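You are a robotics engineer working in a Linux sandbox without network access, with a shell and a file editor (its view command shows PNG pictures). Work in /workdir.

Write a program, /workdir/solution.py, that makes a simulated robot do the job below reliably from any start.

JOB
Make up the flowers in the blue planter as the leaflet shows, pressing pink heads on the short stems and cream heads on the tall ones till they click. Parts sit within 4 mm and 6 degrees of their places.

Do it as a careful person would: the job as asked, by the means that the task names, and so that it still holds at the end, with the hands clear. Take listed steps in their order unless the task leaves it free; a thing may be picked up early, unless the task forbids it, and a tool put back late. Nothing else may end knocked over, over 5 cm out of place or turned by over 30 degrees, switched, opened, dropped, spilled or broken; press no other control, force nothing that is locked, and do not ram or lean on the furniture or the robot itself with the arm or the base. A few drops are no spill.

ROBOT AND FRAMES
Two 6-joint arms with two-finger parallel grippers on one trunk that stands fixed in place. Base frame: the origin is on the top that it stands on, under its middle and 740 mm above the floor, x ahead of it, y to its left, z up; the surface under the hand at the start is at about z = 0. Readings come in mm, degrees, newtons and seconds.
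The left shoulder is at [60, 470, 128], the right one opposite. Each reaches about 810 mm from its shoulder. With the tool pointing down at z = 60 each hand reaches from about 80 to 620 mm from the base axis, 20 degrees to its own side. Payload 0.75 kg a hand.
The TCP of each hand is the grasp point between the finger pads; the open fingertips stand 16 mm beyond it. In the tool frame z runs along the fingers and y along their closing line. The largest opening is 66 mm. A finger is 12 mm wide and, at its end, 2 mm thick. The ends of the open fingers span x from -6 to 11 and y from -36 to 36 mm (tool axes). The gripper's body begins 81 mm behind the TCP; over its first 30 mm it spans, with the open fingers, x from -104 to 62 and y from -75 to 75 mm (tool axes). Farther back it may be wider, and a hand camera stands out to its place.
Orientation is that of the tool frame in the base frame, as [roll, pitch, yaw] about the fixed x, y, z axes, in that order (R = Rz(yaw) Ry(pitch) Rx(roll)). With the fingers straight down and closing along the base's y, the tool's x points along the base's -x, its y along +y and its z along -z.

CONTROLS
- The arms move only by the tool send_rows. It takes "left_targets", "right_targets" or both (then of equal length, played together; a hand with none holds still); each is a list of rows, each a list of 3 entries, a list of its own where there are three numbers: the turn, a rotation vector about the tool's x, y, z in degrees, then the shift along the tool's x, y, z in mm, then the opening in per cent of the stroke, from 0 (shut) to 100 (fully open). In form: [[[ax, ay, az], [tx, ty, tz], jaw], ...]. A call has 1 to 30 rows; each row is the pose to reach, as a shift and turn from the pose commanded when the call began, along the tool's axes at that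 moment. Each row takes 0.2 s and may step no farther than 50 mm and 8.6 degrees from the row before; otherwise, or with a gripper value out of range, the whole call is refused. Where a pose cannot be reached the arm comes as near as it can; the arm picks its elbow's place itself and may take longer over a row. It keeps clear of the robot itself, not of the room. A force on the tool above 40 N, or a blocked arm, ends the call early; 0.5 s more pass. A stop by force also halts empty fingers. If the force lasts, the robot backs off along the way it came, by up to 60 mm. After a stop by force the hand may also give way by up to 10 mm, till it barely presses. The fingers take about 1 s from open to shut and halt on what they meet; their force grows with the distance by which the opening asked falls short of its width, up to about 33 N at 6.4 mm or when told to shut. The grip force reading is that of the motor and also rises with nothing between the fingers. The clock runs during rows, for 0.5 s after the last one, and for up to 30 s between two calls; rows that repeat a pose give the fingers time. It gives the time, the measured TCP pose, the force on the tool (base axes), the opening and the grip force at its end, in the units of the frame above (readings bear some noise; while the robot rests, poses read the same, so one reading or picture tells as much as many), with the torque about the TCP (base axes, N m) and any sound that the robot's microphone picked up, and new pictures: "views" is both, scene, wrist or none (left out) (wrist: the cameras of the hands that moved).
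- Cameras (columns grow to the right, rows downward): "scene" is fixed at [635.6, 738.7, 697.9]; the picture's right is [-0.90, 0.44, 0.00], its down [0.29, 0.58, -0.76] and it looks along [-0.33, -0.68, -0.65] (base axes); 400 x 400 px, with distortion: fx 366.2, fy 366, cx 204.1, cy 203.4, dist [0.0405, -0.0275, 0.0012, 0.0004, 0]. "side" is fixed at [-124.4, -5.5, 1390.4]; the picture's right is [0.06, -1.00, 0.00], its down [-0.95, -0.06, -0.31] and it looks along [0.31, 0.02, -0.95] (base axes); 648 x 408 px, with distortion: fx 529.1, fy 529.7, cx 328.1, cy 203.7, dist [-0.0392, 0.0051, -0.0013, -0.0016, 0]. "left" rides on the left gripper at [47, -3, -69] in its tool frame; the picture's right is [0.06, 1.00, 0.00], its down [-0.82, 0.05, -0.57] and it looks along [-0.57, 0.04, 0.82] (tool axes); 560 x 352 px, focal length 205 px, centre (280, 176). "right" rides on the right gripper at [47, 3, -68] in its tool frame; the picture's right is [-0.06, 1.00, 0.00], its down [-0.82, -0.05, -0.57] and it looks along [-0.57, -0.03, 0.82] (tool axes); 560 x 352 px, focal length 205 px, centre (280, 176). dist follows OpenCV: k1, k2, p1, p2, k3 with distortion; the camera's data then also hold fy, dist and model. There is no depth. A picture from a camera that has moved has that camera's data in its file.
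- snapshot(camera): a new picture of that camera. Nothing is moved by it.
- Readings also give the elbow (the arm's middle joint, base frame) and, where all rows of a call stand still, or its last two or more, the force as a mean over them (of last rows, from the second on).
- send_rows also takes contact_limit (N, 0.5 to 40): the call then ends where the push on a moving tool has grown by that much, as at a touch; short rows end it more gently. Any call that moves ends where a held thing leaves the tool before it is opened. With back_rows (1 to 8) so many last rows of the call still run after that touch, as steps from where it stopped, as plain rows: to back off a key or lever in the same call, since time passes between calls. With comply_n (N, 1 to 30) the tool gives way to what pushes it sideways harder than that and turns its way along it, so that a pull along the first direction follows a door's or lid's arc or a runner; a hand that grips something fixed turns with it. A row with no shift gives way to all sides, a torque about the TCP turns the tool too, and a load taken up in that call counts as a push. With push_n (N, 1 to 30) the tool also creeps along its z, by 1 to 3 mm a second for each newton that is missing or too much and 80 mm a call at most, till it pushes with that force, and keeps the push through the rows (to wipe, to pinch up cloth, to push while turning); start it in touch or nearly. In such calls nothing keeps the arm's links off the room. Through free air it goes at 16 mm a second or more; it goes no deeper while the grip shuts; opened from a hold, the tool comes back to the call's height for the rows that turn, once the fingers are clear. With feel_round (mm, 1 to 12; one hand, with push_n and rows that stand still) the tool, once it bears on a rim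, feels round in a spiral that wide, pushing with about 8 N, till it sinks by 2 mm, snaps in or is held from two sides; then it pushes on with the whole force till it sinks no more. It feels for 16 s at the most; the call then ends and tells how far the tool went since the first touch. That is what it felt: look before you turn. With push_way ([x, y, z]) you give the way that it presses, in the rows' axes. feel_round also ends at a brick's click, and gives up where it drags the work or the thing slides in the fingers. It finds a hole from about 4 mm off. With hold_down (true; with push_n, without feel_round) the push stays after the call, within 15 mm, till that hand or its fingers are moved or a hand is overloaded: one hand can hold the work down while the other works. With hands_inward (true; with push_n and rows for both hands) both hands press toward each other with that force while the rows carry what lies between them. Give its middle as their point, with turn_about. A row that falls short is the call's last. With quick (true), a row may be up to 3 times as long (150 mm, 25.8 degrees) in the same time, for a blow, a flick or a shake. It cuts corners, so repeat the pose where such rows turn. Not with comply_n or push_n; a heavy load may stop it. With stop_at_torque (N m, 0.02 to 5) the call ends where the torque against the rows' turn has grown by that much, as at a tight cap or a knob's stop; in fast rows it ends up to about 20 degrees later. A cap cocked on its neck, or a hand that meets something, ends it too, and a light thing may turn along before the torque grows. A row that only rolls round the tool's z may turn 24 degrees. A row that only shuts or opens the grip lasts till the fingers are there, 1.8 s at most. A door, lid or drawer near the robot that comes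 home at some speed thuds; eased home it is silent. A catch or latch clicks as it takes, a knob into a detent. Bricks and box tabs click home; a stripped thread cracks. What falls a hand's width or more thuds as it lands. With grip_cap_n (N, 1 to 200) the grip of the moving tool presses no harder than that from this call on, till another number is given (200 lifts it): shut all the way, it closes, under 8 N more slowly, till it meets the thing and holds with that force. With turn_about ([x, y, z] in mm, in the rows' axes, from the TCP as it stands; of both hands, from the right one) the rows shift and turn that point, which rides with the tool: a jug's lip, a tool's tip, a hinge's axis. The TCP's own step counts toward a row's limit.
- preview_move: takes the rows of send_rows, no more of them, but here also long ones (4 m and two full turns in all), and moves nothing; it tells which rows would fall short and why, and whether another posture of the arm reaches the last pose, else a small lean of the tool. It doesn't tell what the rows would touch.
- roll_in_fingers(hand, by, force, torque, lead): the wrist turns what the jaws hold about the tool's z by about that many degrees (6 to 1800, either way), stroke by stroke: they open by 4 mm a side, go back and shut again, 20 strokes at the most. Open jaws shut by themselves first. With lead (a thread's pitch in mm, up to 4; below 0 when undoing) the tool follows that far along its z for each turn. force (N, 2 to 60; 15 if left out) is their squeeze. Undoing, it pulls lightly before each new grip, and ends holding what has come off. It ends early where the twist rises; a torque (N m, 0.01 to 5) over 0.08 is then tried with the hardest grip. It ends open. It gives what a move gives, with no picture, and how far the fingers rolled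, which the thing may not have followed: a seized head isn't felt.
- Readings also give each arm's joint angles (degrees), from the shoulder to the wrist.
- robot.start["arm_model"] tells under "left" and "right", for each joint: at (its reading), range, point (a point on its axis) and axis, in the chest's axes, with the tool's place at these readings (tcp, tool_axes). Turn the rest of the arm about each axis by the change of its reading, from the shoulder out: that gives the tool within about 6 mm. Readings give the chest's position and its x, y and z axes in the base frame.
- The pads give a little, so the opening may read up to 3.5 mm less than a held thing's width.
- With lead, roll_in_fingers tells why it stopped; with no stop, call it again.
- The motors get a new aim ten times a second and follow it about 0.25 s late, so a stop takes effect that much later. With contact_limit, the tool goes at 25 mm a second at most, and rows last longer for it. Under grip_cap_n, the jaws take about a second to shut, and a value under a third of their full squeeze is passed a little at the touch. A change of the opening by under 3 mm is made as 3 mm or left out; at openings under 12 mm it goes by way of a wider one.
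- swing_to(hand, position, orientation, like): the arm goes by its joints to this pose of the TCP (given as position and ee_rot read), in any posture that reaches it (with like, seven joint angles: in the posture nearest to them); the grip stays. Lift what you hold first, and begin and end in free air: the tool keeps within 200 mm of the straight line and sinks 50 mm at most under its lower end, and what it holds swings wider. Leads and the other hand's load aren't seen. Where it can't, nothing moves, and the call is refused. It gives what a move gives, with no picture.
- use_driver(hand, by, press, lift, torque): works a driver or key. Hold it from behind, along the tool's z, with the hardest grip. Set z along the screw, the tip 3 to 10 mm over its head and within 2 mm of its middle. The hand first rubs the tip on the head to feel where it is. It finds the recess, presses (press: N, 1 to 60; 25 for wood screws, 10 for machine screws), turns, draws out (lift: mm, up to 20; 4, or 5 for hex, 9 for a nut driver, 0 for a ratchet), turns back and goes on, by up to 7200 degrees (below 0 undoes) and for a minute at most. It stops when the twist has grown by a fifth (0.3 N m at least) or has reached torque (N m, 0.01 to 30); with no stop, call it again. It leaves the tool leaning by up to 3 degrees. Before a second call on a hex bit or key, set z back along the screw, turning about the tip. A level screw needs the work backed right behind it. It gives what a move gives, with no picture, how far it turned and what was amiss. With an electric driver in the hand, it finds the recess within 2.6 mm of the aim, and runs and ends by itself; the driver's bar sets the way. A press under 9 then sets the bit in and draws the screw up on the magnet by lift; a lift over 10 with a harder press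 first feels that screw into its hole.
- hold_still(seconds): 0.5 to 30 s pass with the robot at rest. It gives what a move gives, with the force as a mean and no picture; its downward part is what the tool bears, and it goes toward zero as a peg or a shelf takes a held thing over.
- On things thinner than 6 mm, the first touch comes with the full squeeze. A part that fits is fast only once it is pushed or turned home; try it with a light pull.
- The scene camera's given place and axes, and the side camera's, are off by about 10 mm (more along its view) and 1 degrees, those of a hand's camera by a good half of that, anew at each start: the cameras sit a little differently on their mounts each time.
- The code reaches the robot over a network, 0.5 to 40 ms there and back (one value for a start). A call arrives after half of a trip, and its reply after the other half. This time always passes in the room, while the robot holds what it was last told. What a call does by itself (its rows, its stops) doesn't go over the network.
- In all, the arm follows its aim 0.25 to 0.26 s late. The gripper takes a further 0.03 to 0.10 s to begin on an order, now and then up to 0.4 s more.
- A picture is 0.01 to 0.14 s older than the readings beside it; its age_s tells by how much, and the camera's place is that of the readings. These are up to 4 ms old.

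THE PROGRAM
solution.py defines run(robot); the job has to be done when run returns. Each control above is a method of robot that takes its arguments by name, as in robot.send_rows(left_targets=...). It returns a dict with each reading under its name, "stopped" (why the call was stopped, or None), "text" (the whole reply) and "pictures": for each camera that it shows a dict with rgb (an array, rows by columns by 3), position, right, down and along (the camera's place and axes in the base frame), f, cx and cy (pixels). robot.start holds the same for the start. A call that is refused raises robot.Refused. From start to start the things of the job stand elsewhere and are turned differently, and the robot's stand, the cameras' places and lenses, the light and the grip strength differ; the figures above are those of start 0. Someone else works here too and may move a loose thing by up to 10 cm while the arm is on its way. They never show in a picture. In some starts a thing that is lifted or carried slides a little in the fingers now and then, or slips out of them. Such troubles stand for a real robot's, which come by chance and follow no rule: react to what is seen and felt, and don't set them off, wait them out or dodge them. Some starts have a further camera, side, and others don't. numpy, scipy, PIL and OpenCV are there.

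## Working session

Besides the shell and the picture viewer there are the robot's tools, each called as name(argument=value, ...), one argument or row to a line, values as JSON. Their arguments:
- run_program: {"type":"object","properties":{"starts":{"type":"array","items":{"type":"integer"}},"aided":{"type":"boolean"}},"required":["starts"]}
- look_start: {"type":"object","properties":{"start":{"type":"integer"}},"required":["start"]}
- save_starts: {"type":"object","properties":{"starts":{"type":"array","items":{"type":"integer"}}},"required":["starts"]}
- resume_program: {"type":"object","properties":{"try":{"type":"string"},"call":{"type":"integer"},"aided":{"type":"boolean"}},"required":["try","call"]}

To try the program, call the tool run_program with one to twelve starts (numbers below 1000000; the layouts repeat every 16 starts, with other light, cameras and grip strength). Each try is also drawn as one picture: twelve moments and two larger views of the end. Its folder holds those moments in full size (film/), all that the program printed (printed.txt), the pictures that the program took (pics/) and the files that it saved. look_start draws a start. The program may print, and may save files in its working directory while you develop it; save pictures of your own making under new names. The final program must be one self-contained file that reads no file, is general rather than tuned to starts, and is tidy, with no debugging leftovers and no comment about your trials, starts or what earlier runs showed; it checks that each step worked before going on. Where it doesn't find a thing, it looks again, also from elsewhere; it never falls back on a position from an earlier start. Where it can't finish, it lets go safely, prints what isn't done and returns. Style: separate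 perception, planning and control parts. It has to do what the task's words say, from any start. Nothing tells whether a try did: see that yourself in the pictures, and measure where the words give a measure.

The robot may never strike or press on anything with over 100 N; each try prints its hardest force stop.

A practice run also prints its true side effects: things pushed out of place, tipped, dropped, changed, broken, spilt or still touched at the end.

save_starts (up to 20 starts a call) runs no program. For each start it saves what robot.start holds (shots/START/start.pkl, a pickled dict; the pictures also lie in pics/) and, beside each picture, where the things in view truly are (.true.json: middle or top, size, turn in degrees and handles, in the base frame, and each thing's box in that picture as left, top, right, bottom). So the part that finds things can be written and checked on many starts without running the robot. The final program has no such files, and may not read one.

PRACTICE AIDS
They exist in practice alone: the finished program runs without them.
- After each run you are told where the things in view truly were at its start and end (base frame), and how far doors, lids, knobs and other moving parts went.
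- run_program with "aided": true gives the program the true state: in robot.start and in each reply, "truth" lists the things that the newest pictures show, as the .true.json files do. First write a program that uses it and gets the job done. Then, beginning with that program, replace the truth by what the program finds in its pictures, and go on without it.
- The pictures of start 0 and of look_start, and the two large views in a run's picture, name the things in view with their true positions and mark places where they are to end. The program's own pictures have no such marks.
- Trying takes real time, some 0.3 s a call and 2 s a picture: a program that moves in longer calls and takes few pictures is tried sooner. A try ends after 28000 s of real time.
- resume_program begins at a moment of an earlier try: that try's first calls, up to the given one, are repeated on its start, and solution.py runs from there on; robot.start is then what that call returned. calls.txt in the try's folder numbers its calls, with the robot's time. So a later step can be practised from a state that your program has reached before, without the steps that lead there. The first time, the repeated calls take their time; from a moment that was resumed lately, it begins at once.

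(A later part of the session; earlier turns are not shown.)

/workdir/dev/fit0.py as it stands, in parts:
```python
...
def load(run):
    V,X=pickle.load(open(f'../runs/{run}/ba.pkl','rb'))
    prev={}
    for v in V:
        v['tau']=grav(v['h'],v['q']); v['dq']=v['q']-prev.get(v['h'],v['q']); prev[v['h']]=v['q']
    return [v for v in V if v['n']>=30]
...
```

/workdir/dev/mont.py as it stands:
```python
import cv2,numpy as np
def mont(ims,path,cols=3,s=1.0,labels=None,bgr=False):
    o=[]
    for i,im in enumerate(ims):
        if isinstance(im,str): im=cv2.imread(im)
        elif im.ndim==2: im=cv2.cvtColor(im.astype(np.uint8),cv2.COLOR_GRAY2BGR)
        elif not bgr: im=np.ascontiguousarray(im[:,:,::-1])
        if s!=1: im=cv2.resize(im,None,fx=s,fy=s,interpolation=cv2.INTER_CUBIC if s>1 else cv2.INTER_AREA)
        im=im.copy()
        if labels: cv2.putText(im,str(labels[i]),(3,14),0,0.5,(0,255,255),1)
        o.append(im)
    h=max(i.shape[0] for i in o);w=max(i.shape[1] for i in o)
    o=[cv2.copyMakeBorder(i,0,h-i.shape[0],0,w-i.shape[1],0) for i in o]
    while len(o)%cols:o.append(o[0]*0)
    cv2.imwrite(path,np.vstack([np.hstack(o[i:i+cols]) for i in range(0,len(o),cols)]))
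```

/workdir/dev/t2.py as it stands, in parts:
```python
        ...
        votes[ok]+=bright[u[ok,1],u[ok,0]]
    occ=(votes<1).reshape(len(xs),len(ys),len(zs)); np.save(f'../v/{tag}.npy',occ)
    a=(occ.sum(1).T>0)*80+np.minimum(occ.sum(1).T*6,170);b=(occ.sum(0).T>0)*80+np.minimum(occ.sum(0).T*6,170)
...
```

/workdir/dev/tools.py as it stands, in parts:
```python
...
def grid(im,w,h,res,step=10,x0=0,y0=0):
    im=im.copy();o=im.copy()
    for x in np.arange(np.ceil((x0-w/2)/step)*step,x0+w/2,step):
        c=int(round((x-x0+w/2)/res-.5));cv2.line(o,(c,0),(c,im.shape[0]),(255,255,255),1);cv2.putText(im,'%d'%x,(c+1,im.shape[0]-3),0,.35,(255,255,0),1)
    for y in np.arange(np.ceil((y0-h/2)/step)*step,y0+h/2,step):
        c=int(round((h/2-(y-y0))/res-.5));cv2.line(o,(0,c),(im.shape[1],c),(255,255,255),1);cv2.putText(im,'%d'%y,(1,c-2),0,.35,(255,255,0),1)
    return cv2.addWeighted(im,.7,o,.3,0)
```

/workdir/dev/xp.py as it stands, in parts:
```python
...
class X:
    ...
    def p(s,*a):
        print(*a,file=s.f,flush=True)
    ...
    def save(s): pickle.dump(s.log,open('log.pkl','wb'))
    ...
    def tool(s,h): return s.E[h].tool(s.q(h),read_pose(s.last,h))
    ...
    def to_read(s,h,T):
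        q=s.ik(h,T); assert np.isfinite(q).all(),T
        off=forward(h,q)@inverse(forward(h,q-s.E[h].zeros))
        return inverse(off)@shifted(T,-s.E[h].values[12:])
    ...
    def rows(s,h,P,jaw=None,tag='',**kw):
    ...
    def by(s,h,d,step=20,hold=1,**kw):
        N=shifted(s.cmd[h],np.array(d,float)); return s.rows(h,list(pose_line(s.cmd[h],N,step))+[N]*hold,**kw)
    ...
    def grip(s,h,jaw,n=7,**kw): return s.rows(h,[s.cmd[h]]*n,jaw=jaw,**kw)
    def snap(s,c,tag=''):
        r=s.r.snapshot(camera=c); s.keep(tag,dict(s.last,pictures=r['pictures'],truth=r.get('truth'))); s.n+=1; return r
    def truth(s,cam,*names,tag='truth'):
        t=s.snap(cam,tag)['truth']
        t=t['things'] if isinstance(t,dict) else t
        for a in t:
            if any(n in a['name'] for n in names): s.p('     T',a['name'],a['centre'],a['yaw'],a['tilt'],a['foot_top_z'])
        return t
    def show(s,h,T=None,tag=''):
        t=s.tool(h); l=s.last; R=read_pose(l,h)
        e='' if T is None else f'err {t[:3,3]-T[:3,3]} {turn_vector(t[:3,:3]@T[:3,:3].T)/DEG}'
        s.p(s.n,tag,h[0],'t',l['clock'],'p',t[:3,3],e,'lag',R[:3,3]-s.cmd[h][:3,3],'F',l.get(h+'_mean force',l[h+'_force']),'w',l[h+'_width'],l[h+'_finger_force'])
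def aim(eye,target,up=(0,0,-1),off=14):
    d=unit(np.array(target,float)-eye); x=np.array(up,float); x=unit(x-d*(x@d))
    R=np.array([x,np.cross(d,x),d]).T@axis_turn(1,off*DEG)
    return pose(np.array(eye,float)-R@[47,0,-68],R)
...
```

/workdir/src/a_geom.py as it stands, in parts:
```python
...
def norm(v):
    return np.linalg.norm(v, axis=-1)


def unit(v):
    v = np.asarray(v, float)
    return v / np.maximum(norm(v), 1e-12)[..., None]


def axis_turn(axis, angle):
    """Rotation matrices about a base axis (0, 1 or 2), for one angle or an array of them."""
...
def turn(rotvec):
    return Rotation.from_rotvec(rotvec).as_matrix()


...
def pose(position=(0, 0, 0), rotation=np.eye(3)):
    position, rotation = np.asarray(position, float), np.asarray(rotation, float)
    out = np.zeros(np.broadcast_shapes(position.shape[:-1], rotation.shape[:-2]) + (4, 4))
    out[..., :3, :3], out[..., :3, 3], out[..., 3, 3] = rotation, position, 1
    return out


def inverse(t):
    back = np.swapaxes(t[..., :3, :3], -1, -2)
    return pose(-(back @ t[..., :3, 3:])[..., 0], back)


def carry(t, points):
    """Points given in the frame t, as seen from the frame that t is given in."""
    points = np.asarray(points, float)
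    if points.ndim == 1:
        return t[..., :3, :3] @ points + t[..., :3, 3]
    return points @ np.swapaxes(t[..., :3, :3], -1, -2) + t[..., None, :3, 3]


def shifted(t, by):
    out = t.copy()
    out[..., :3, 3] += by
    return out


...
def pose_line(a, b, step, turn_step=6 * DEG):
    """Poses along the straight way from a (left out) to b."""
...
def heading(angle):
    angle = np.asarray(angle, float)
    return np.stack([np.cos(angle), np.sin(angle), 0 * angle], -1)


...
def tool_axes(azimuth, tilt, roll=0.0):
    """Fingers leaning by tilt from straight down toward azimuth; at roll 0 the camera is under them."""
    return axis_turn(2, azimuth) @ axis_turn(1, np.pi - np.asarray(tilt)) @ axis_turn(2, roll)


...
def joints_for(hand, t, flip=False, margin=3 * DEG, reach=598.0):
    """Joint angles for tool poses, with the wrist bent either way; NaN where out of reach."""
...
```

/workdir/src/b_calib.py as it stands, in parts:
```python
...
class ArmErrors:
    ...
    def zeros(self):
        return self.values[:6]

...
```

```bash
cd /workdir && cat >> dev/xp.py <<'E'
def _hover(x,h,T,tol=.7,n=3,up=30):
    off=np.zeros(3); rot=np.eye(3)
    for i in range(n):
        N=x.to_read(h,pose(T[:3,3]+off,rot@T[:3,:3])); U=shifted(N,[0,0,up])
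        x.rows(h,list(pose_line(x.cmd[h],U,20))+[U]+list(pose_line(U,N,7))); x.show(h,T,'hover')
        t=x.tool(h); e=T[:3,3]-t[:3,3]
        if norm(e[:2])<tol and abs(e[2])<2.5: break
        off+=e; rot=T[:3,:3]@t[:3,:3].T@rot
X.hover=_hover
def rod_grip(foot,axis,s,alpha,spin=0,depth=4):
    """tool pose that grips a rod s from its foot; the foot points to the tool's +x side"""
    d=-unit(axis); y=unit(np.cross(UP,d)) if abs(d[2])<.9 else EY
    y=turn(d*spin)@unit(y-d*(y@d))
    z=turn(y*alpha)@d
    y=-y; R=np.array([np.cross(y,z),y,z]).T
    assert (R.T@d)[0]>0
    return pose(foot+s*unit(axis)-depth*z,R)
def any_flip(x,h,T):
    for f in (False,True):
        if np.isfinite(joints_for(h,T,f)).all(): return f
    raise Exception('no ik')
E
cat > solution.py <<'E'
import sys; sys.path.insert(0,'/workdir/dev')
from xp import *
O=np.array([2.5,-4,3])
BL=pose(np.array([212,35.3,58])+O,axis_turn(2,-91.4*DEG))
def hole(i,row): return carry(BL,np.array([35*(3-i),-16 if row==0 else 16,0.]))
def run(robot):
    x=X(robot)
    try: go(x)
    finally: x.save()
def go(x):
    h='right'
    x.swing('left'); x.swing(h)
    H=hole(0,0); x.p(H)
    x.go('left',aim(H+[40,150,90],H+[0,0,10]))
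    ax=np.sin(97*DEG)*heading(-85*DEG)+np.cos(97*DEG)*UP
    foot=np.array([250,-300,26])+O-61*ax
    T=rod_grip(foot,ax,52,65*DEG); x.p(T, joints_for(h,T)/DEG)
    x.go(h,shifted(T,[0,0,150])); x.snap(h,'pre')
    x.grip(h,45)
    x.hover(h,T,1.2,2); x.snap(h,'at')
    x.grip(h,0,views='wrist',tag='shut'); x.show(h,T,'shut')
    x.by(h,[0,0,140],15,views='wrist',tag='lifted'); x.show(h)
    x.truth('side','sprig')
    Rg=tool_axes(75*DEG,65*DEG)
    F=carry(inverse(T),foot); x.p('foot in tool',F)
    P=pose(H-Rg@F,Rg); x.p(joints_for(h,P)/DEG)
    x.go(h,shifted(P,[0,0,90]))
    x.hover(h,shifted(P,[0,0,10]))
    x.snap(h,'hover'); x.snap('left','hover'); x.truth('side','sprig')
    x.push(h,push_n=5,feel_round=4); x.show(h,P)
    x.snap(h,'in'); x.snap('left','in'); x.truth('side','sprig')
    x.grip(h,40); x.show(h,P)
    x.by(h,-Rg[:,2]*50+[0,0,15],8); x.snap(h,'done'); x.snap('left','done'); x.truth('side','sprig')
    # a short stem
    x.by(h,[0,-50,150]); x.grip(h,60)
    H=hole(3,0)
    foot=np.array([393,-172,6])+O
    Rg=tool_axes(20*DEG,35*DEG); T=pose(foot+[0,0,112]-4*Rg[:,2],Rg)
    x.go(h,shifted(T,[0,0,130])); x.snap(h,'pre')
    x.go('left',aim(H+[130,110,90],H+[0,0,10]))
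    x.to(h,shifted(T,[0,0,60]))
    x.hover(h,T,1.2,2); x.snap(h,'at')
    x.grip(h,0,views='wrist',tag='shut'); x.show(h,T,'shut')
    F=carry(inverse(x.tool(h)),foot)
    x.by(h,[0,0,60],6); x.show(h,T); x.by(h,[0,0,60],15,views='wrist',tag='lifted'); x.truth('side','short')
    Rg=tool_axes(70*DEG,35*DEG); P=pose(H-Rg@F,Rg)
    x.go(h,shifted(P,[0,0,90]))
    x.hover(h,shifted(P,[0,0,10]))
    x.snap(h,'hover'); x.snap('left','hover'); x.truth('side','short')
    x.push(h,push_n=5,feel_round=4); x.show(h,P)
    x.snap(h,'in'); x.snap('left','in'); x.truth('side','short')
    x.grip(h,40); x.show(h,P)
    x.by(h,[0,0,70],8); x.snap(h,'done'); x.snap('left','done'); x.truth('side','short')
E
tail -3 runs/011_start0/calls.txt
```

```text
39 65.0 s send_rows
40 65.1 s snapshot
41 65.1 s snapshot
```

resume_program(
  try="011_start0",
  call=41,
  aided=true,
)

```text
start 0: the program ran to its end; ended at 161 s after 54 calls; force stops 0; side effects: none; picture: runs/012_start0/film.png
truly, at the start (base frame, mm): blue stoneware planter middle [212.0, 35.0, 22.0], turned -92.0 degrees; drilled oak block middle [437.0, 46.0, 25.0], turned -91.0 degrees; leaf sprig middle [250.0, -300.0, 26.0], turned 5.0 degrees; leaf sprig middle [344.0, -43.0, 26.0], turned 87.0 degrees; leaf sprig middle [541.0, -31.0, 26.0], turned -13.0 degrees; leaf sprig middle [550.0, -167.0, 26.0], turned -177.0 degrees; short flower stem middle [393.0, -172.0, 73.0], turned -86.0 degrees; short flower stem middle [398.0, -237.0, 73.0], turned -86.0 degrees; short flower stem middle [403.0, -303.0, 73.0], turned -86.0 degrees; tall flower stem middle [448.0, -137.0, 97.0], turned -86.0 degrees; tall flower stem middle [453.0, -203.0, 97.0], turned -86.0 degrees; tall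 flower stem middle [458.0, -268.0, 97.0], turned -86.0 degrees; tall flower stem middle [463.0, -333.0, 97.0], turned -86.0 degrees; pink flower head middle [171.0, 300.0, 20.0], turned 136.0 degrees; pink flower head middle [366.0, 465.0, 30.0], turned 89.0 degrees; pink flower head middle [433.0, 474.0, 30.0], turned 81.0 degrees
truly, at the end (base frame, mm): blue stoneware planter middle [213.0, 32.0, 22.0], turned -91.0 degrees; drilled oak block middle [213.0, 31.0, 33.0], turned -91.0 degrees; leaf sprig middle [194.0, -74.0, 69.0], turned 123.0 degrees; leaf sprig middle [344.0, -31.0, 26.0], turned 88.0 degrees; leaf sprig middle [541.0, -31.0, 26.0], turned -13.0 degrees; leaf sprig middle [550.0, -167.0, 26.0], turned -177.0 degrees; short flower stem middle [197.0, 31.0, 75.0], turned -34.0 degrees; short flower stem middle [398.0, -237.0, 73.0], turned -86.0 degrees; short flower stem middle [403.0, -303.0, 73.0], turned -86.0 degrees; tall flower stem middle [448.0, -137.0, 97.0], turned -86.0 degrees; tall flower stem middle [453.0, -203.0, 97.0], turned -86.0 degrees; tall flower stem middle [458.0, -268.0, 97.0], turned -86.0 degrees; tall flower stem middle [463.0, -333.0, 97.0], turned -86.0 degrees; pink flower head middle [171.0, 300.0, 20.0], turned 136.0 degrees; pink flower head middle [366.0, 465.0, 30.0], turned 89.0 degrees; pink flower head middle [433.0, 474.0, 30.0], turned 81.0 degrees
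```

```bash
cd /workdir && grep -v -E "stem \[(398|403)|sprig \[(344|541|550)" runs/012_start0/out.txt | cut -c1-230; cd dev; cat > pics.py <<'E'
import sys,pickle
from mont import *
L=pickle.load(open(f'/workdir/runs/{sys.argv[1]}/log.pkl','rb'))
tags=sys.argv[2].split(','); cols=int(sys.argv[3]) if len(sys.argv)>3 else 3; s=float(sys.argv[4]) if len(sys.argv)>4 else .9
ims=[];lab=[]
for i,l in enumerate(L):
    for h,p in (l.get('pictures') or {}).items():
        if h in('left','right') and (l['tag'] in tags or tags==['all']) and i: ims.append(p['rgb']);lab.append(f"{i} {l['tag']} {h}")
if len(sys.argv)>5: k=eval('slice(%s)'%sys.argv[5]); ims=ims[k];lab=lab[k]
mont(ims,'/workdir/v/a.png',cols,s,lab)
E
python3 pics.py 012_start0 at,lifted,hover,done 4 0.8
```

```text
[195.94 -73.28  61.  ]
[[  -0.07    1.     -0.05  251.91]
 [   0.84    0.09    0.53 -297.21]
 [   0.53   -0.     -0.85   33.49]
 [   0.      0.      0.      1.  ]] [ 18.48  -7.62 147.73  48.93  43.12  65.82]
7 hover r t 79.5 p [ 252.42 -297.49   34.59] err [ 0.52 -0.27  1.1 ] [-0.4  -0.17  0.06] lag [ 0.45 -0.24  1.09] F [0.9, 0.4, 2.5] w 30.0 0.1
9 shut r t 81.9 p [ 252.42 -298.16   32.91] err [ 0.51 -0.95 -0.58] [-0.31  0.11  0.32] lag [ 0.45 -0.94 -0.61] F [-0.18, 0.58, 2.06] w 3.9 33.0
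10  r t 84.6 p [ 251.1  -302.58  161.51]  lag [ -1.85  -0.84 -10.21] F [1.4, -0.5, -2.7] w 3.9 32.8
     T leaf sprig [254.0, -304.0, 154.0] 10.0 95 [117.0, 191.0]
foot in tool [47.13  0.   25.98]
[  68.01   -2.96  143.46  165.46   26.06 -169.85]
13 hover r t 93.6 p [194.73 -77.1  124.71] err [-0.27 -0.32  0.02] [-0.18 -0.03  0.  ] lag [-0.3  -0.3   0.04] F [-0.2, 0.8, 2.4] w 3.9 33.2
     T leaf sprig [195.0, -71.0, 126.0] 120.0 1 [65.0, 187.0]
   ! 17  {'right hand out of reach, approached as far as the arm can': 'row 3 (row 3: joint 6 at its end (1 is at the shoulder); short by 0.0 mm and 0.0 degrees)', 'the right tool went since the first touch': [-0.1, -5.3, -0.3]}
17 push r t 114.2 p [194.32 -80.34  76.35]  lag [0. 0. 0.] F [-0.44, 1.21, 7.47] w 3.8 32.8
17  r t 114.2 p [194.32 -80.34  76.35] err [ -0.68  -3.56 -38.34] [1.37 0.34 1.02] lag [0. 0. 0.] F [-0.44, 1.21, 7.47] w 3.8 32.8
     T leaf sprig [195.0, -75.0, 78.0] 121.0 1 [16.0, 140.0]
21  r t 116.5 p [195.81 -79.91  76.49] err [  0.81  -3.13 -38.2 ] [ 1.19 -0.13  0.8 ] lag [1.4 0.4 0.1] F [-1.33, -2.63, 9.94] w 26.8 0.0
     T leaf sprig [194.0, -74.0, 69.0] 123.0 0 [8.0, 130.0]
32 hover r t 131.9 p [ 392.57 -179.82  117.65] err [-0.77 -3.04 -6.62] [-1.42  0.3  -0.53] lag [-0.92 -3.06 -6.87] F [0.5, 0.7, 1.6] w 39.8 0.1
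33 hover r t 134.1 p [ 393.12 -176.39  123.71] err [-0.23  0.39 -0.57] [ 0.05 -0.29 -0.51] lag [-1.25 -2.67 -7.54] F [0.3, 0.5, 2.9] w 39.8 0.2
35 shut r t 136.9 p [ 392.61 -176.38  121.8 ] err [-0.74  0.4  -2.48] [-0.14 -0.03 -0.47] lag [-1.75 -2.67 -9.44] F [-1.63, -1.22, 1.67] w 5.6 33.5
36  r t 139.6 p [ 391.92 -176.35  163.88] err [-1.42  0.44 39.6 ] [-1.94  1.61 -0.45] lag [ -2.15  -1.87 -27.44] F [0.1, 0.4, -3.3] w 5.6 33.4
     T short flower stem [397.0, -170.0, 174.0] -84.0 2 [107.0, 241.0]
40 hover r t 146.1 p [200.12  30.73 174.18] err [ 2.92  1.64 -9.61] [-1.63 -0.01 -0.98] lag [ 2.75  1.64 -9.84] F [-0.9, 0.7, 6.0] w 5.6 33.1
41 hover r t 148.2 p [196.7   31.6  174.07] err [-0.51  2.5  -9.73] [-0.73  0.33  0.21] lag [  2.29   4.14 -19.58] F [0.7, 3.9, 6.9] w 5.6 33.3
42 hover r t 150.4 p [197.69  27.19 175.85] err [ 0.49 -1.9  -7.94] [-0.96 -0.12 -0.17] lag [  2.74   2.22 -27.63] F [0.9, 4.3, 0.8] w 5.6 33.0
     T short flower stem [197.0, 30.0, 127.0] -33.0 1 [60.0, 194.0]
   ! 46  {'stopped': 'stopped in row 3 (right hand): it sank and bears again, or is held from two sides; the commanded pose is now the measured one', 'the right tool went since the first touch': [0.2, 0.9, -7.9], 'stopped in row 3
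46 push r t 156.1 p [197.06  26.39 143.14]  lag [0. 0. 0.] F [0.05, 1.43, 3.47] w 5.6 32.9
46  r t 156.1 p [197.06  26.39 143.14] err [ -0.14  -2.7  -30.65] [ 1.47 -0.66  0.56] lag [0. 0. 0.] F [0.05, 1.43, 3.47] w 5.6 32.9
     T short flower stem [196.0, 30.0, 94.0] -33.0 2 [27.0, 161.0]
50  r t 158.4 p [196.81  26.81 143.21] err [ -0.39  -2.28 -30.59] [ 1.7  -0.56  0.49] lag [-0.2  0.4  0.1] F [0.07, 1.28, 0.7] w 26.6 0.0
     T short flower stem [197.0, 31.0, 75.0] -34.0 0 [8.0, 142.0]
```

View /workdir/v/a.png

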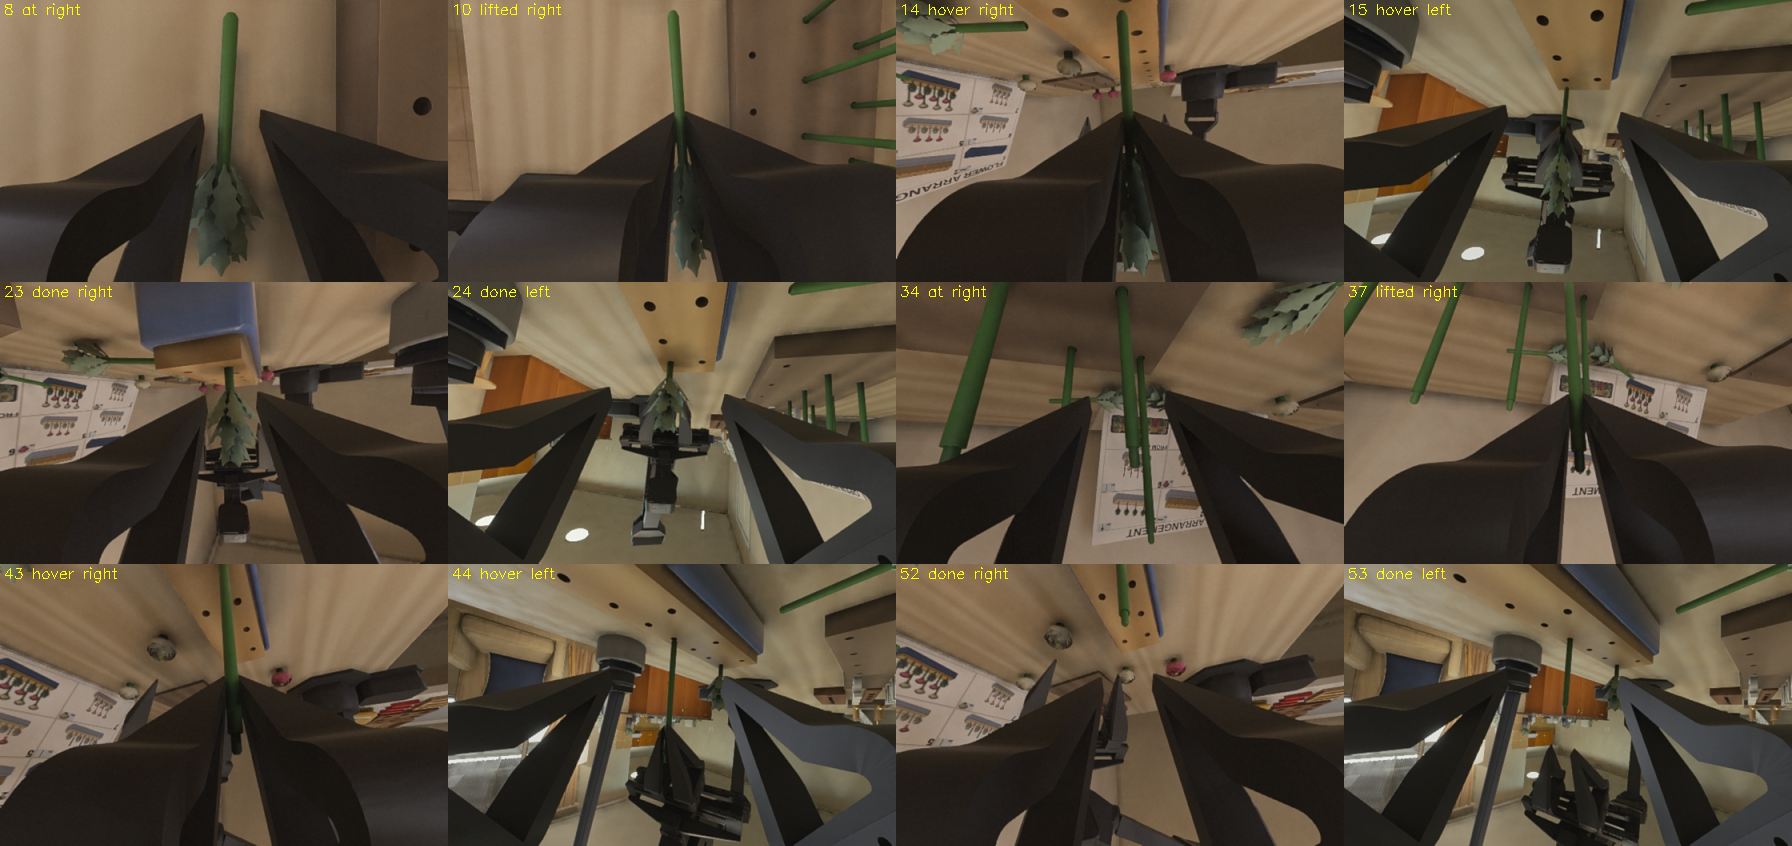

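```bash
cd /workdir && cat > solution.py <<'E'
import sys; sys.path.insert(0,'/workdir/dev')
from xp import *
O=np.array([2.5,-4,3])
def run(robot):
    x=X(robot)
    try: go(x)
    finally: x.save()
def go(x):
    h='left'
    x.swing('left'); x.swing('right')
    top=np.array([197,31,142])+O
    x.by('right',[0,-30,80])
    x.by(h,[0,60,120])
    x.go('right',aim(top+[110,-110,25],top+[0,0,-10]),jaw=100)
    base=np.array([171,300,0])+O
    Rg=tool_axes(-60*DEG,25*DEG); T=pose(base+[0,0,26],Rg)
    x.go(h,shifted(T,[0,0,110])); x.snap(h,'pre')
    x.hover(h,T,1.2,2,60); x.snap(h,'at')
    x.grip(h,0,views='wrist',tag='shut'); x.show(h,T,'shut')
    F=carry(inverse(x.tool(h)),base); x.p(F)
    x.by(h,[0,0,200],15,views='wrist',tag='lifted'); x.show(h)
    x.truth('side','pink')
    Rg=tool_axes(-72*DEG,25*DEG); P=pose(top-Rg@F,Rg)
    x.go(h,shifted(P,[0,0,70]))
    x.hover(h,shifted(P,[0,0,10]),up=55)
    x.snap(h,'hover'); x.snap('right','hover'); x.truth('side','pink','short')
    x.push(h,push_n=8,feel_round=4); x.show(h,P)
    x.snap(h,'in'); x.snap('right','in'); x.truth('side','pink','short')
    for f in (12,18,24,30):
        r=x.push(h,15,push_n=f); x.show(h,P); x.truth('side','pink','short')
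        if 'click' in r['text']: break
    x.snap(h,'in'); x.snap('right','in')
    x.by(h,[0,0,45],4); x.show(h,P);  x.truth('side','pink','short'); x.snap('right','in')
    x.by(h,[0,0,-45],4); x.show(h,P)
    x.grip(h,100); x.show(h,P)
    x.by(h,[0,0,80],8); x.snap(h,'done'); x.snap('right','done'); x.truth('side','pink','short')
E
tail -1 runs/012_start0/calls.txt
```

```text
95 161.0 s snapshot
```

resume_program(
  try="012_start0",
  call=95,
  aided=true,
)

```text
start 0: the program ran to its end; ended at 239 s after 42 calls; force stops 0; side effects: none; picture: runs/013_start0/film.png
truly, at the start (base frame, mm): blue stoneware planter middle [212.0, 35.0, 22.0], turned -92.0 degrees; drilled oak block middle [437.0, 46.0, 25.0], turned -91.0 degrees; leaf sprig middle [250.0, -300.0, 26.0], turned 5.0 degrees; leaf sprig middle [344.0, -43.0, 26.0], turned 87.0 degrees; leaf sprig middle [541.0, -31.0, 26.0], turned -13.0 degrees; leaf sprig middle [550.0, -167.0, 26.0], turned -177.0 degrees; short flower stem middle [393.0, -172.0, 73.0], turned -86.0 degrees; short flower stem middle [398.0, -237.0, 73.0], turned -86.0 degrees; short flower stem middle [403.0, -303.0, 73.0], turned -86.0 degrees; tall flower stem middle [448.0, -137.0, 97.0], turned -86.0 degrees; tall flower stem middle [453.0, -203.0, 97.0], turned -86.0 degrees; tall flower stem middle [458.0, -268.0, 97.0], turned -86.0 degrees; tall flower stem middle [463.0, -333.0, 97.0], turned -86.0 degrees; pink flower head middle [171.0, 300.0, 20.0], turned 136.0 degrees; pink flower head middle [366.0, 465.0, 30.0], turned 89.0 degrees; pink flower head middle [433.0, 474.0, 30.0], turned 81.0 degrees
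truly, at the end (base frame, mm): blue stoneware planter middle [206.0, 52.0, 22.0], turned -93.0 degrees; drilled oak block middle [206.0, 53.0, 33.0], turned -93.0 degrees; leaf sprig middle [184.0, -51.0, 69.0], turned 130.0 degrees; leaf sprig middle [344.0, -31.0, 26.0], turned 88.0 degrees; leaf sprig middle [541.0, -31.0, 26.0], turned -13.0 degrees; leaf sprig middle [550.0, -167.0, 26.0], turned -177.0 degrees; short flower stem middle [189.0, 55.0, 75.0], turned -19.0 degrees; short flower stem middle [398.0, -237.0, 73.0], turned -86.0 degrees; short flower stem middle [403.0, -303.0, 73.0], turned -86.0 degrees; tall flower stem middle [448.0, -137.0, 97.0], turned -86.0 degrees; tall flower stem middle [453.0, -203.0, 97.0], turned -86.0 degrees; tall flower stem middle [458.0, -268.0, 97.0], turned -86.0 degrees; tall flower stem middle [463.0, -333.0, 97.0], turned -86.0 degrees; pink flower head middle [183.0, 28.0, 79.0], turned -163.0 degrees; pink flower head middle [366.0, 465.0, 30.0], turned 89.0 degrees; pink flower head middle [433.0, 474.0, 30.0], turned 81.0 degrees
```

```bash
cd /workdir && grep -v -E "stem \[(398|403)|head \[(366|433)" runs/013_start0/out.txt | cut -c1-330; cd dev; python3 pics.py 013_start0 pre,at,lifted,hover,in,done 4 0.8
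```

```text
   ! 8  {'left hand out of reach, approached as far as the arm can': "row 13 (row 13: the arm would meet the robot's body; short by 9.0 mm and 0.0 degrees)"}
8 hover l t 177.4 p [173.52 296.36  39.66] err [ 0.02  0.36 10.66] [ 0.03  0.12 -0.16] lag [ 0.14  0.26 10.52] F [-1.9, 0.4, 3.4] w 66.0 0.0
   ! 9  {'left hand out of reach, approached as far as the arm can': "row 12 (row 12: the arm would meet the robot's body; short by 3.0 mm and 0.0 degrees)"}
9 hover l t 180.5 p [172.59 295.76  38.56] err [-0.91 -0.24  9.56] [ 0.05 -0.14 -0.05] lag [-0.47  0.02 19.93] F [-0.6, 0.5, 3.1] w 66.0 0.2
11 shut l t 182.9 p [172.79 295.56  38.38] err [-0.71 -0.44  9.38] [-0.13 -0.23 -0.05] lag [-0.27 -0.18 19.73] F [-0.73, 1.11, 6.13] w 41.7 33.1
[15.11  0.75 31.99]
12  l t 186.4 p [169.43 299.03 233.45]  lag [-1.37  1.32 14.23] F [-1.0, 2.2, -2.9] w 41.7 33.4
     T pink flower head [166.0, 301.0, 215.0] 136.0 1 [194.0, 235.0]
15 hover l t 191.6 p [199.06  27.04 205.89] err [ 0.22  0.44 15.51] [0.75 0.21 0.1 ] lag [ 0.29  0.3  15.55] F [0.6, -0.3, 2.4] w 41.7 32.7
16 hover l t 194.3 p [198.42  26.71 192.14] err [-0.42  0.11  1.76] [-0.02 -0.01  0.12] lag [-0.11  0.37 17.31] F [0.3, -0.7, 1.7] w 41.7 32.8
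     T short flower stem [197.0, 31.0, 75.0] -34.0 0 [8.0, 142.0]
     T pink flower head [198.0, 29.0, 174.0] 125.0 1 [153.0, 194.0]
   ! 20  {'the left tool went since the first touch': [-1.0, -1.2, 0.0]}
20 push l t 212.4 p [198.    23.8  179.67]  lag [0. 0. 0.] F [0.12, 0.34, 9.48] w 41.6 32.6
20  l t 212.4 p [198.    23.8  179.67] err [-0.84 -2.81 -0.71] [-1.46 -0.47 -1.05] lag [0. 0. 0.] F [0.12, 0.34, 9.48] w 41.6 32.6
     T short flower stem [196.0, 31.0, 75.0] -14.0 1 [8.0, 142.0]
     T pink flower head [197.0, 25.0, 162.0] 123.0 2 [141.0, 183.0]
24 push l t 216.1 p [200.04  22.82 179.61]  lag [0. 0. 0.] F [0.53, -0.18, 13.69] w 41.6 32.4
24  l t 216.1 p [200.04  22.82 179.61] err [ 1.2  -3.79 -0.77] [-2.13 -0.63  0.04] lag [0. 0. 0.] F [0.53, -0.18, 13.69] w 41.6 32.4
     T short flower stem [197.0, 30.0, 75.0] -14.0 2 [7.0, 142.0]
     T pink flower head [199.0, 24.0, 162.0] 124.0 2 [141.0, 183.0]
26 push l t 219.7 p [200.45  21.64 179.61]  lag [0. 0. 0.] F [0.9, 0.26, 19.03] w 41.6 32.9
26  l t 219.7 p [200.45  21.64 179.61] err [ 1.61 -4.97 -0.77] [-2.97 -0.97 -0.01] lag [0. 0. 0.] F [0.9, 0.26, 19.03] w 41.6 32.9
     T short flower stem [197.0, 29.0, 75.0] -14.0 2 [7.0, 142.0]
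     T pink flower head [199.0, 23.0, 162.0] 124.0 2 [141.0, 183.0]
28 push l t 223.2 p [201.25  19.05 178.64]  lag [0. 0. 0.] F [1.47, -1.12, 25.22] w 41.5 33.0
28  l t 223.2 p [201.25  19.05 178.64] err [ 2.41 -7.55 -1.74] [-4.2  -1.42  0.04] lag [0. 0. 0.] F [1.47, -1.12, 25.22] w 41.5 33.0
     T short flower stem [197.0, 29.0, 74.0] -15.0 3 [7.0, 142.0]
     T pink flower head [200.0, 21.0, 161.0] 123.0 4 [139.0, 183.0]
30 push l t 226.8 p [198.11  22.9  113.41]  lag [0. 0. 0.] F [2.06, -6.86, 18.33] w 41.5 32.3
30  l t 226.8 p [198.11  22.9  113.41] err [ -0.73  -3.71 -66.97] [-1.99 -0.41  0.  ] lag [0. 0. 0.] F [2.06, -6.86, 18.33] w 41.5 32.3
     T short flower stem [190.0, 50.0, 75.0] -22.0 3 [8.0, 142.0]
     T pink flower head [195.0, 28.0, 105.0] -178.0 88 [81.0, 129.0]
34  l t 230.1 p [196.03  27.78 130.42] err [ -2.81   1.17 -49.96] [ 1.66  0.65 -0.02] lag [ -2.    4.8 -27.7] F [0.0, -2.2, -3.6] w 41.5 32.8
     T short flower stem [189.0, 55.0, 76.0] -20.0 2 [9.0, 143.0]
     T pink flower head [194.0, 34.0, 123.0] -148.0 92 [98.0, 147.0]
37  l t 233.3 p [197.38  27.17 106.45] err [ -1.46   0.56 -73.93] [-0.52 -0.08  0.05] lag [-0.8  4.4 -6.8] F [-0.6, 0.3, 2.8] w 41.5 32.8
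38  l t 235.7 p [197.3   27.54 104.62] err [ -1.54   0.94 -75.76] [-0.23 -0.    0.05] lag [-0.9  4.8 -8.6] F [-0.67, 1.17, 0.94] w 65.5 0.2
     T short flower stem [189.0, 55.0, 75.0] -19.0 2 [8.0, 142.0]
     T pink flower head [183.0, 28.0, 79.0] -163.0 90 [49.0, 109.0]
```

View /workdir/v/a.png

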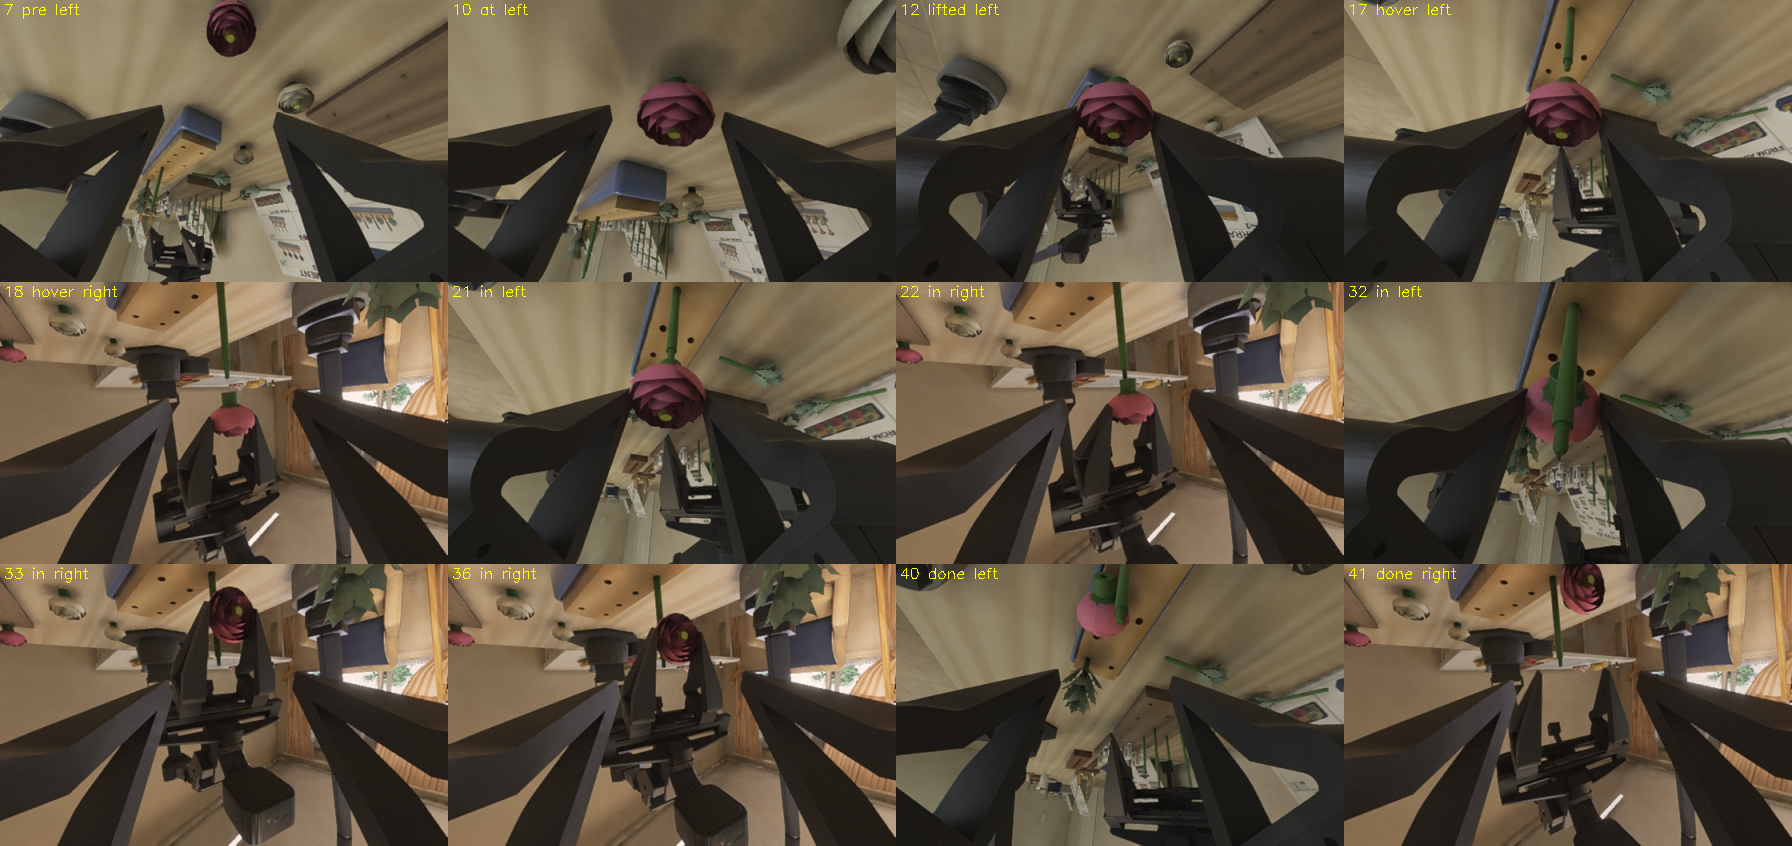

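```bash
cd /workdir/dev && python3 -c "
import pickle
from mont import *
L=pickle.load(open('../runs/013_start0/log.pkl','rb'))
g=lambda i,h:L[i]['pictures'][h]['rgb']
f=lambda im:np.clip(255*(im/255.)**.6,0,255).astype(np.uint8)
mont([f(g(40,'left')[0:90,210:320]),f(g(32,'left')[150:240,215:325]),f(g(18,'right')[100:190,235:345]),f(g(22,'right')[100:190,235:345]),f(g(17,'left')[50:140,225:335]),f(g(21,'left')[50:140,225:335])],'../v/a.png',3,5)"
```

```text
(no output)
```

View /workdir/v/a.png

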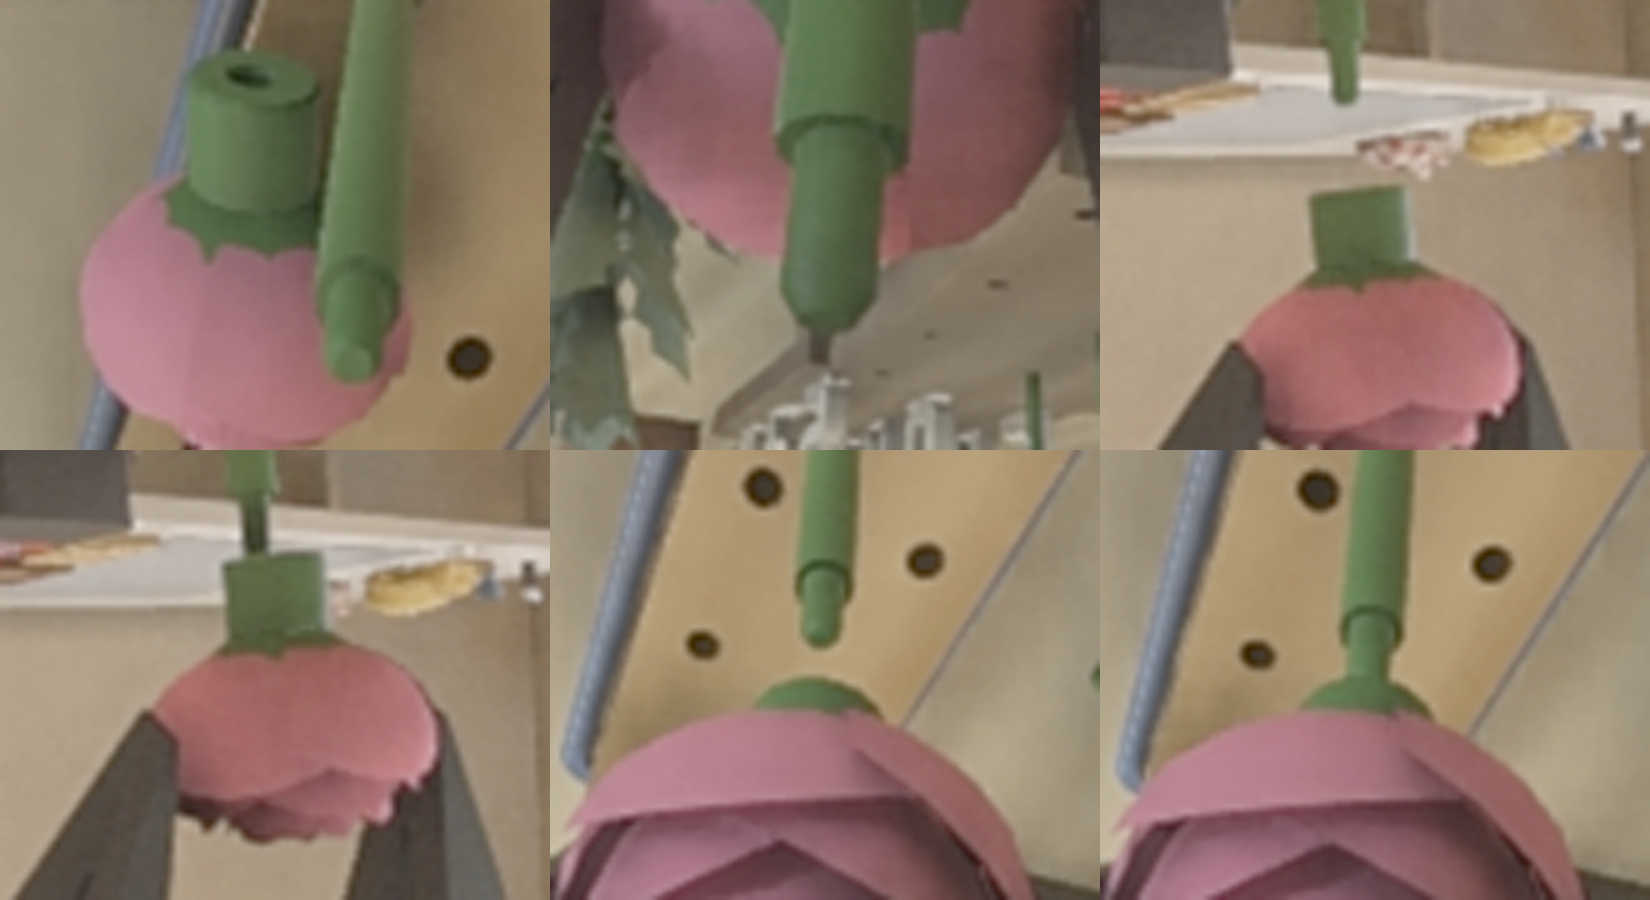

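```bash
cd /workdir
cd dev; python3 -c "
from mont import *
f=[f'../shots/{s}/pics/000_{h}.png' for s in range(16) for h in ('left','right')]
mont(f,'../v/a.png',6,.55,[p[9:11]+p[-9:-4] for p in f])"
```

```text
(no output)
```

View /workdir/v/a.png

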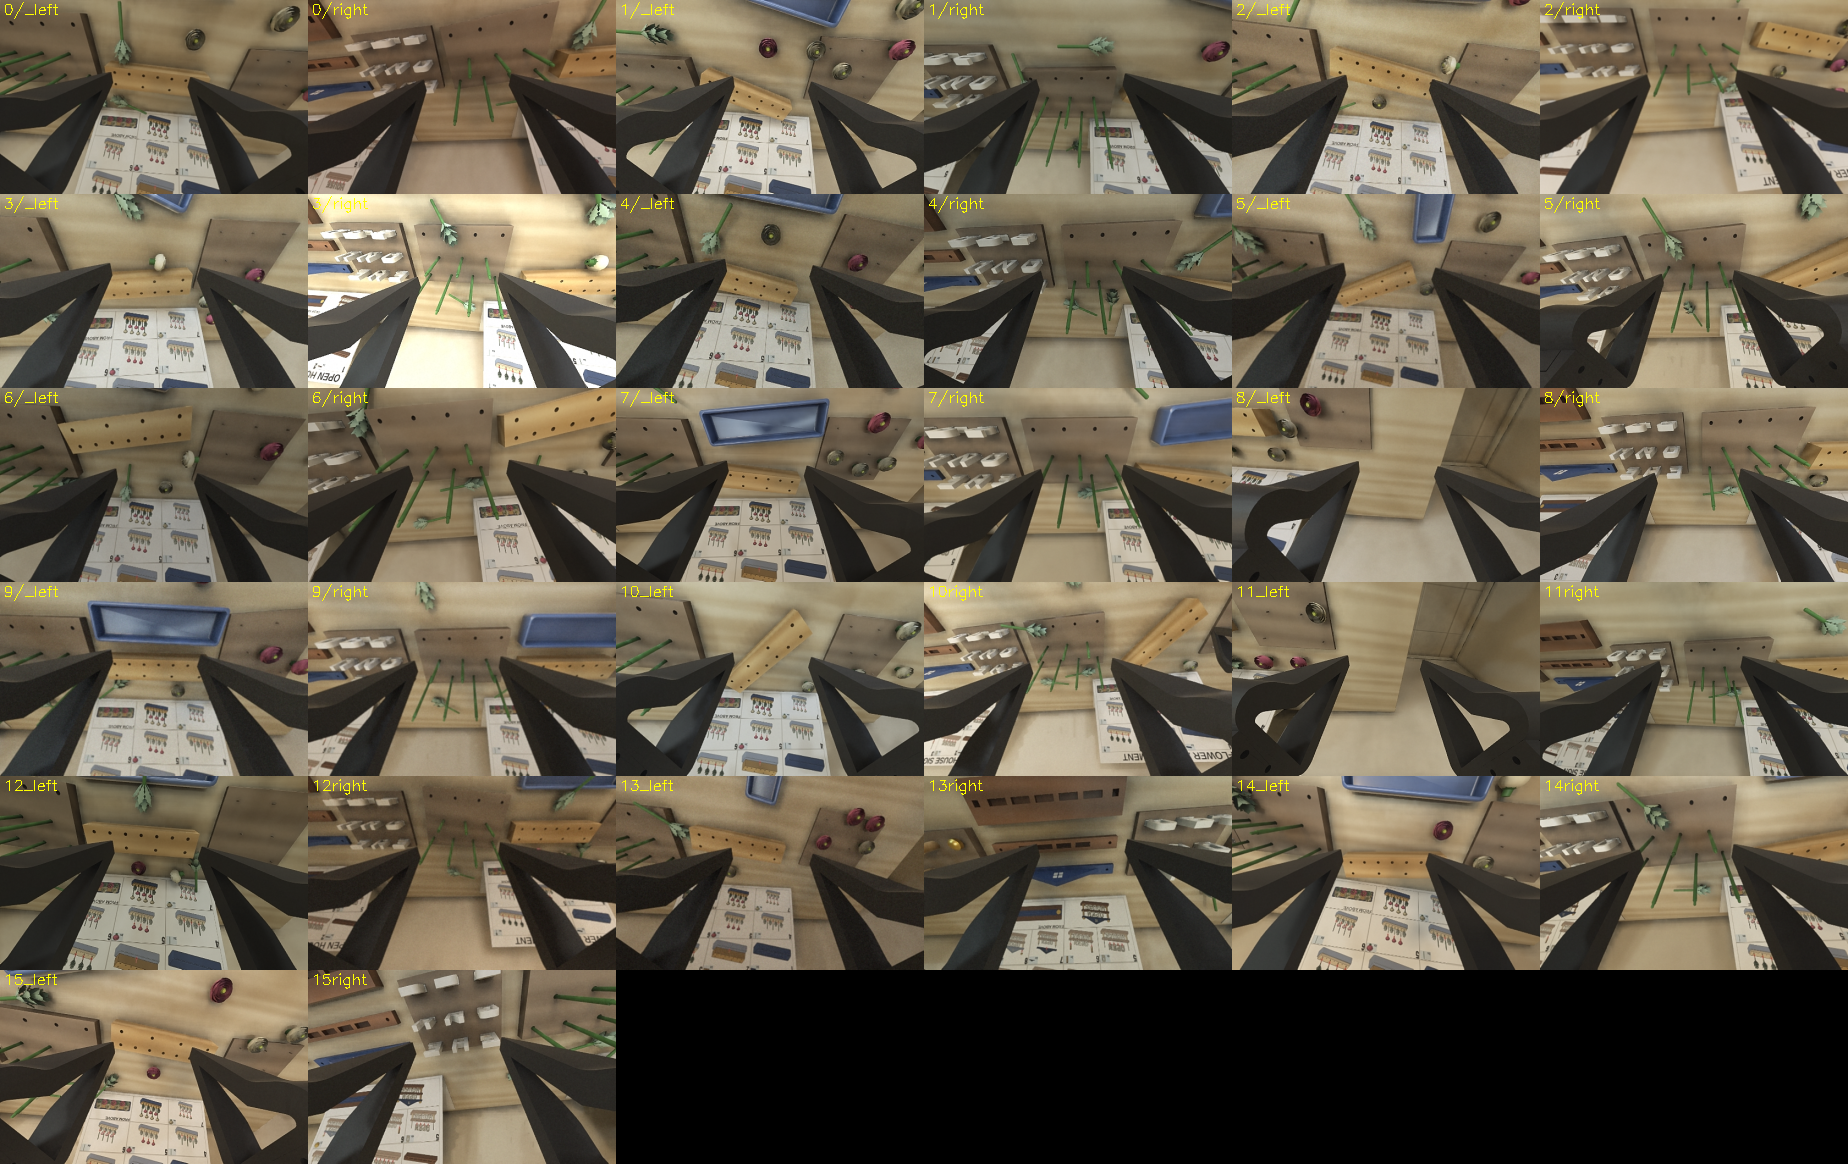

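```bash
cd /workdir && python3 - <<'E'
import sys; sys.path.insert(0,'dev')
from tools import *
ims=[]
for tag in ('grip100','grip10'):
    occ=np.load(f'v/{tag}.npy'); xs,ys,zs=np.arange(-150,90,2.),np.arange(-100,100,2.),np.arange(-230,30,2.)
    for z in (12,4,-6,-16,-26,-40,-54,-66,-78,-90,-102,-114,-128,-142,-160,-190):
        if tag=='grip10' and z<-80: break
        m=occ[:,:,int((z+230)/2)].T[::-1]*200
        im=grid(cv2.cvtColor(cv2.resize(m.astype(np.uint8),None,fx=2.5,fy=2.5,interpolation=0),cv2.COLOR_GRAY2RGB),240,200,.8,40,-31,-1)
        cv2.putText(im,f'{tag} z={z}',(100,12),0,.45,(0,255,0));ims.append(im)
mont(ims,'v/a.png',6)
E
```

```text
(no output)
```

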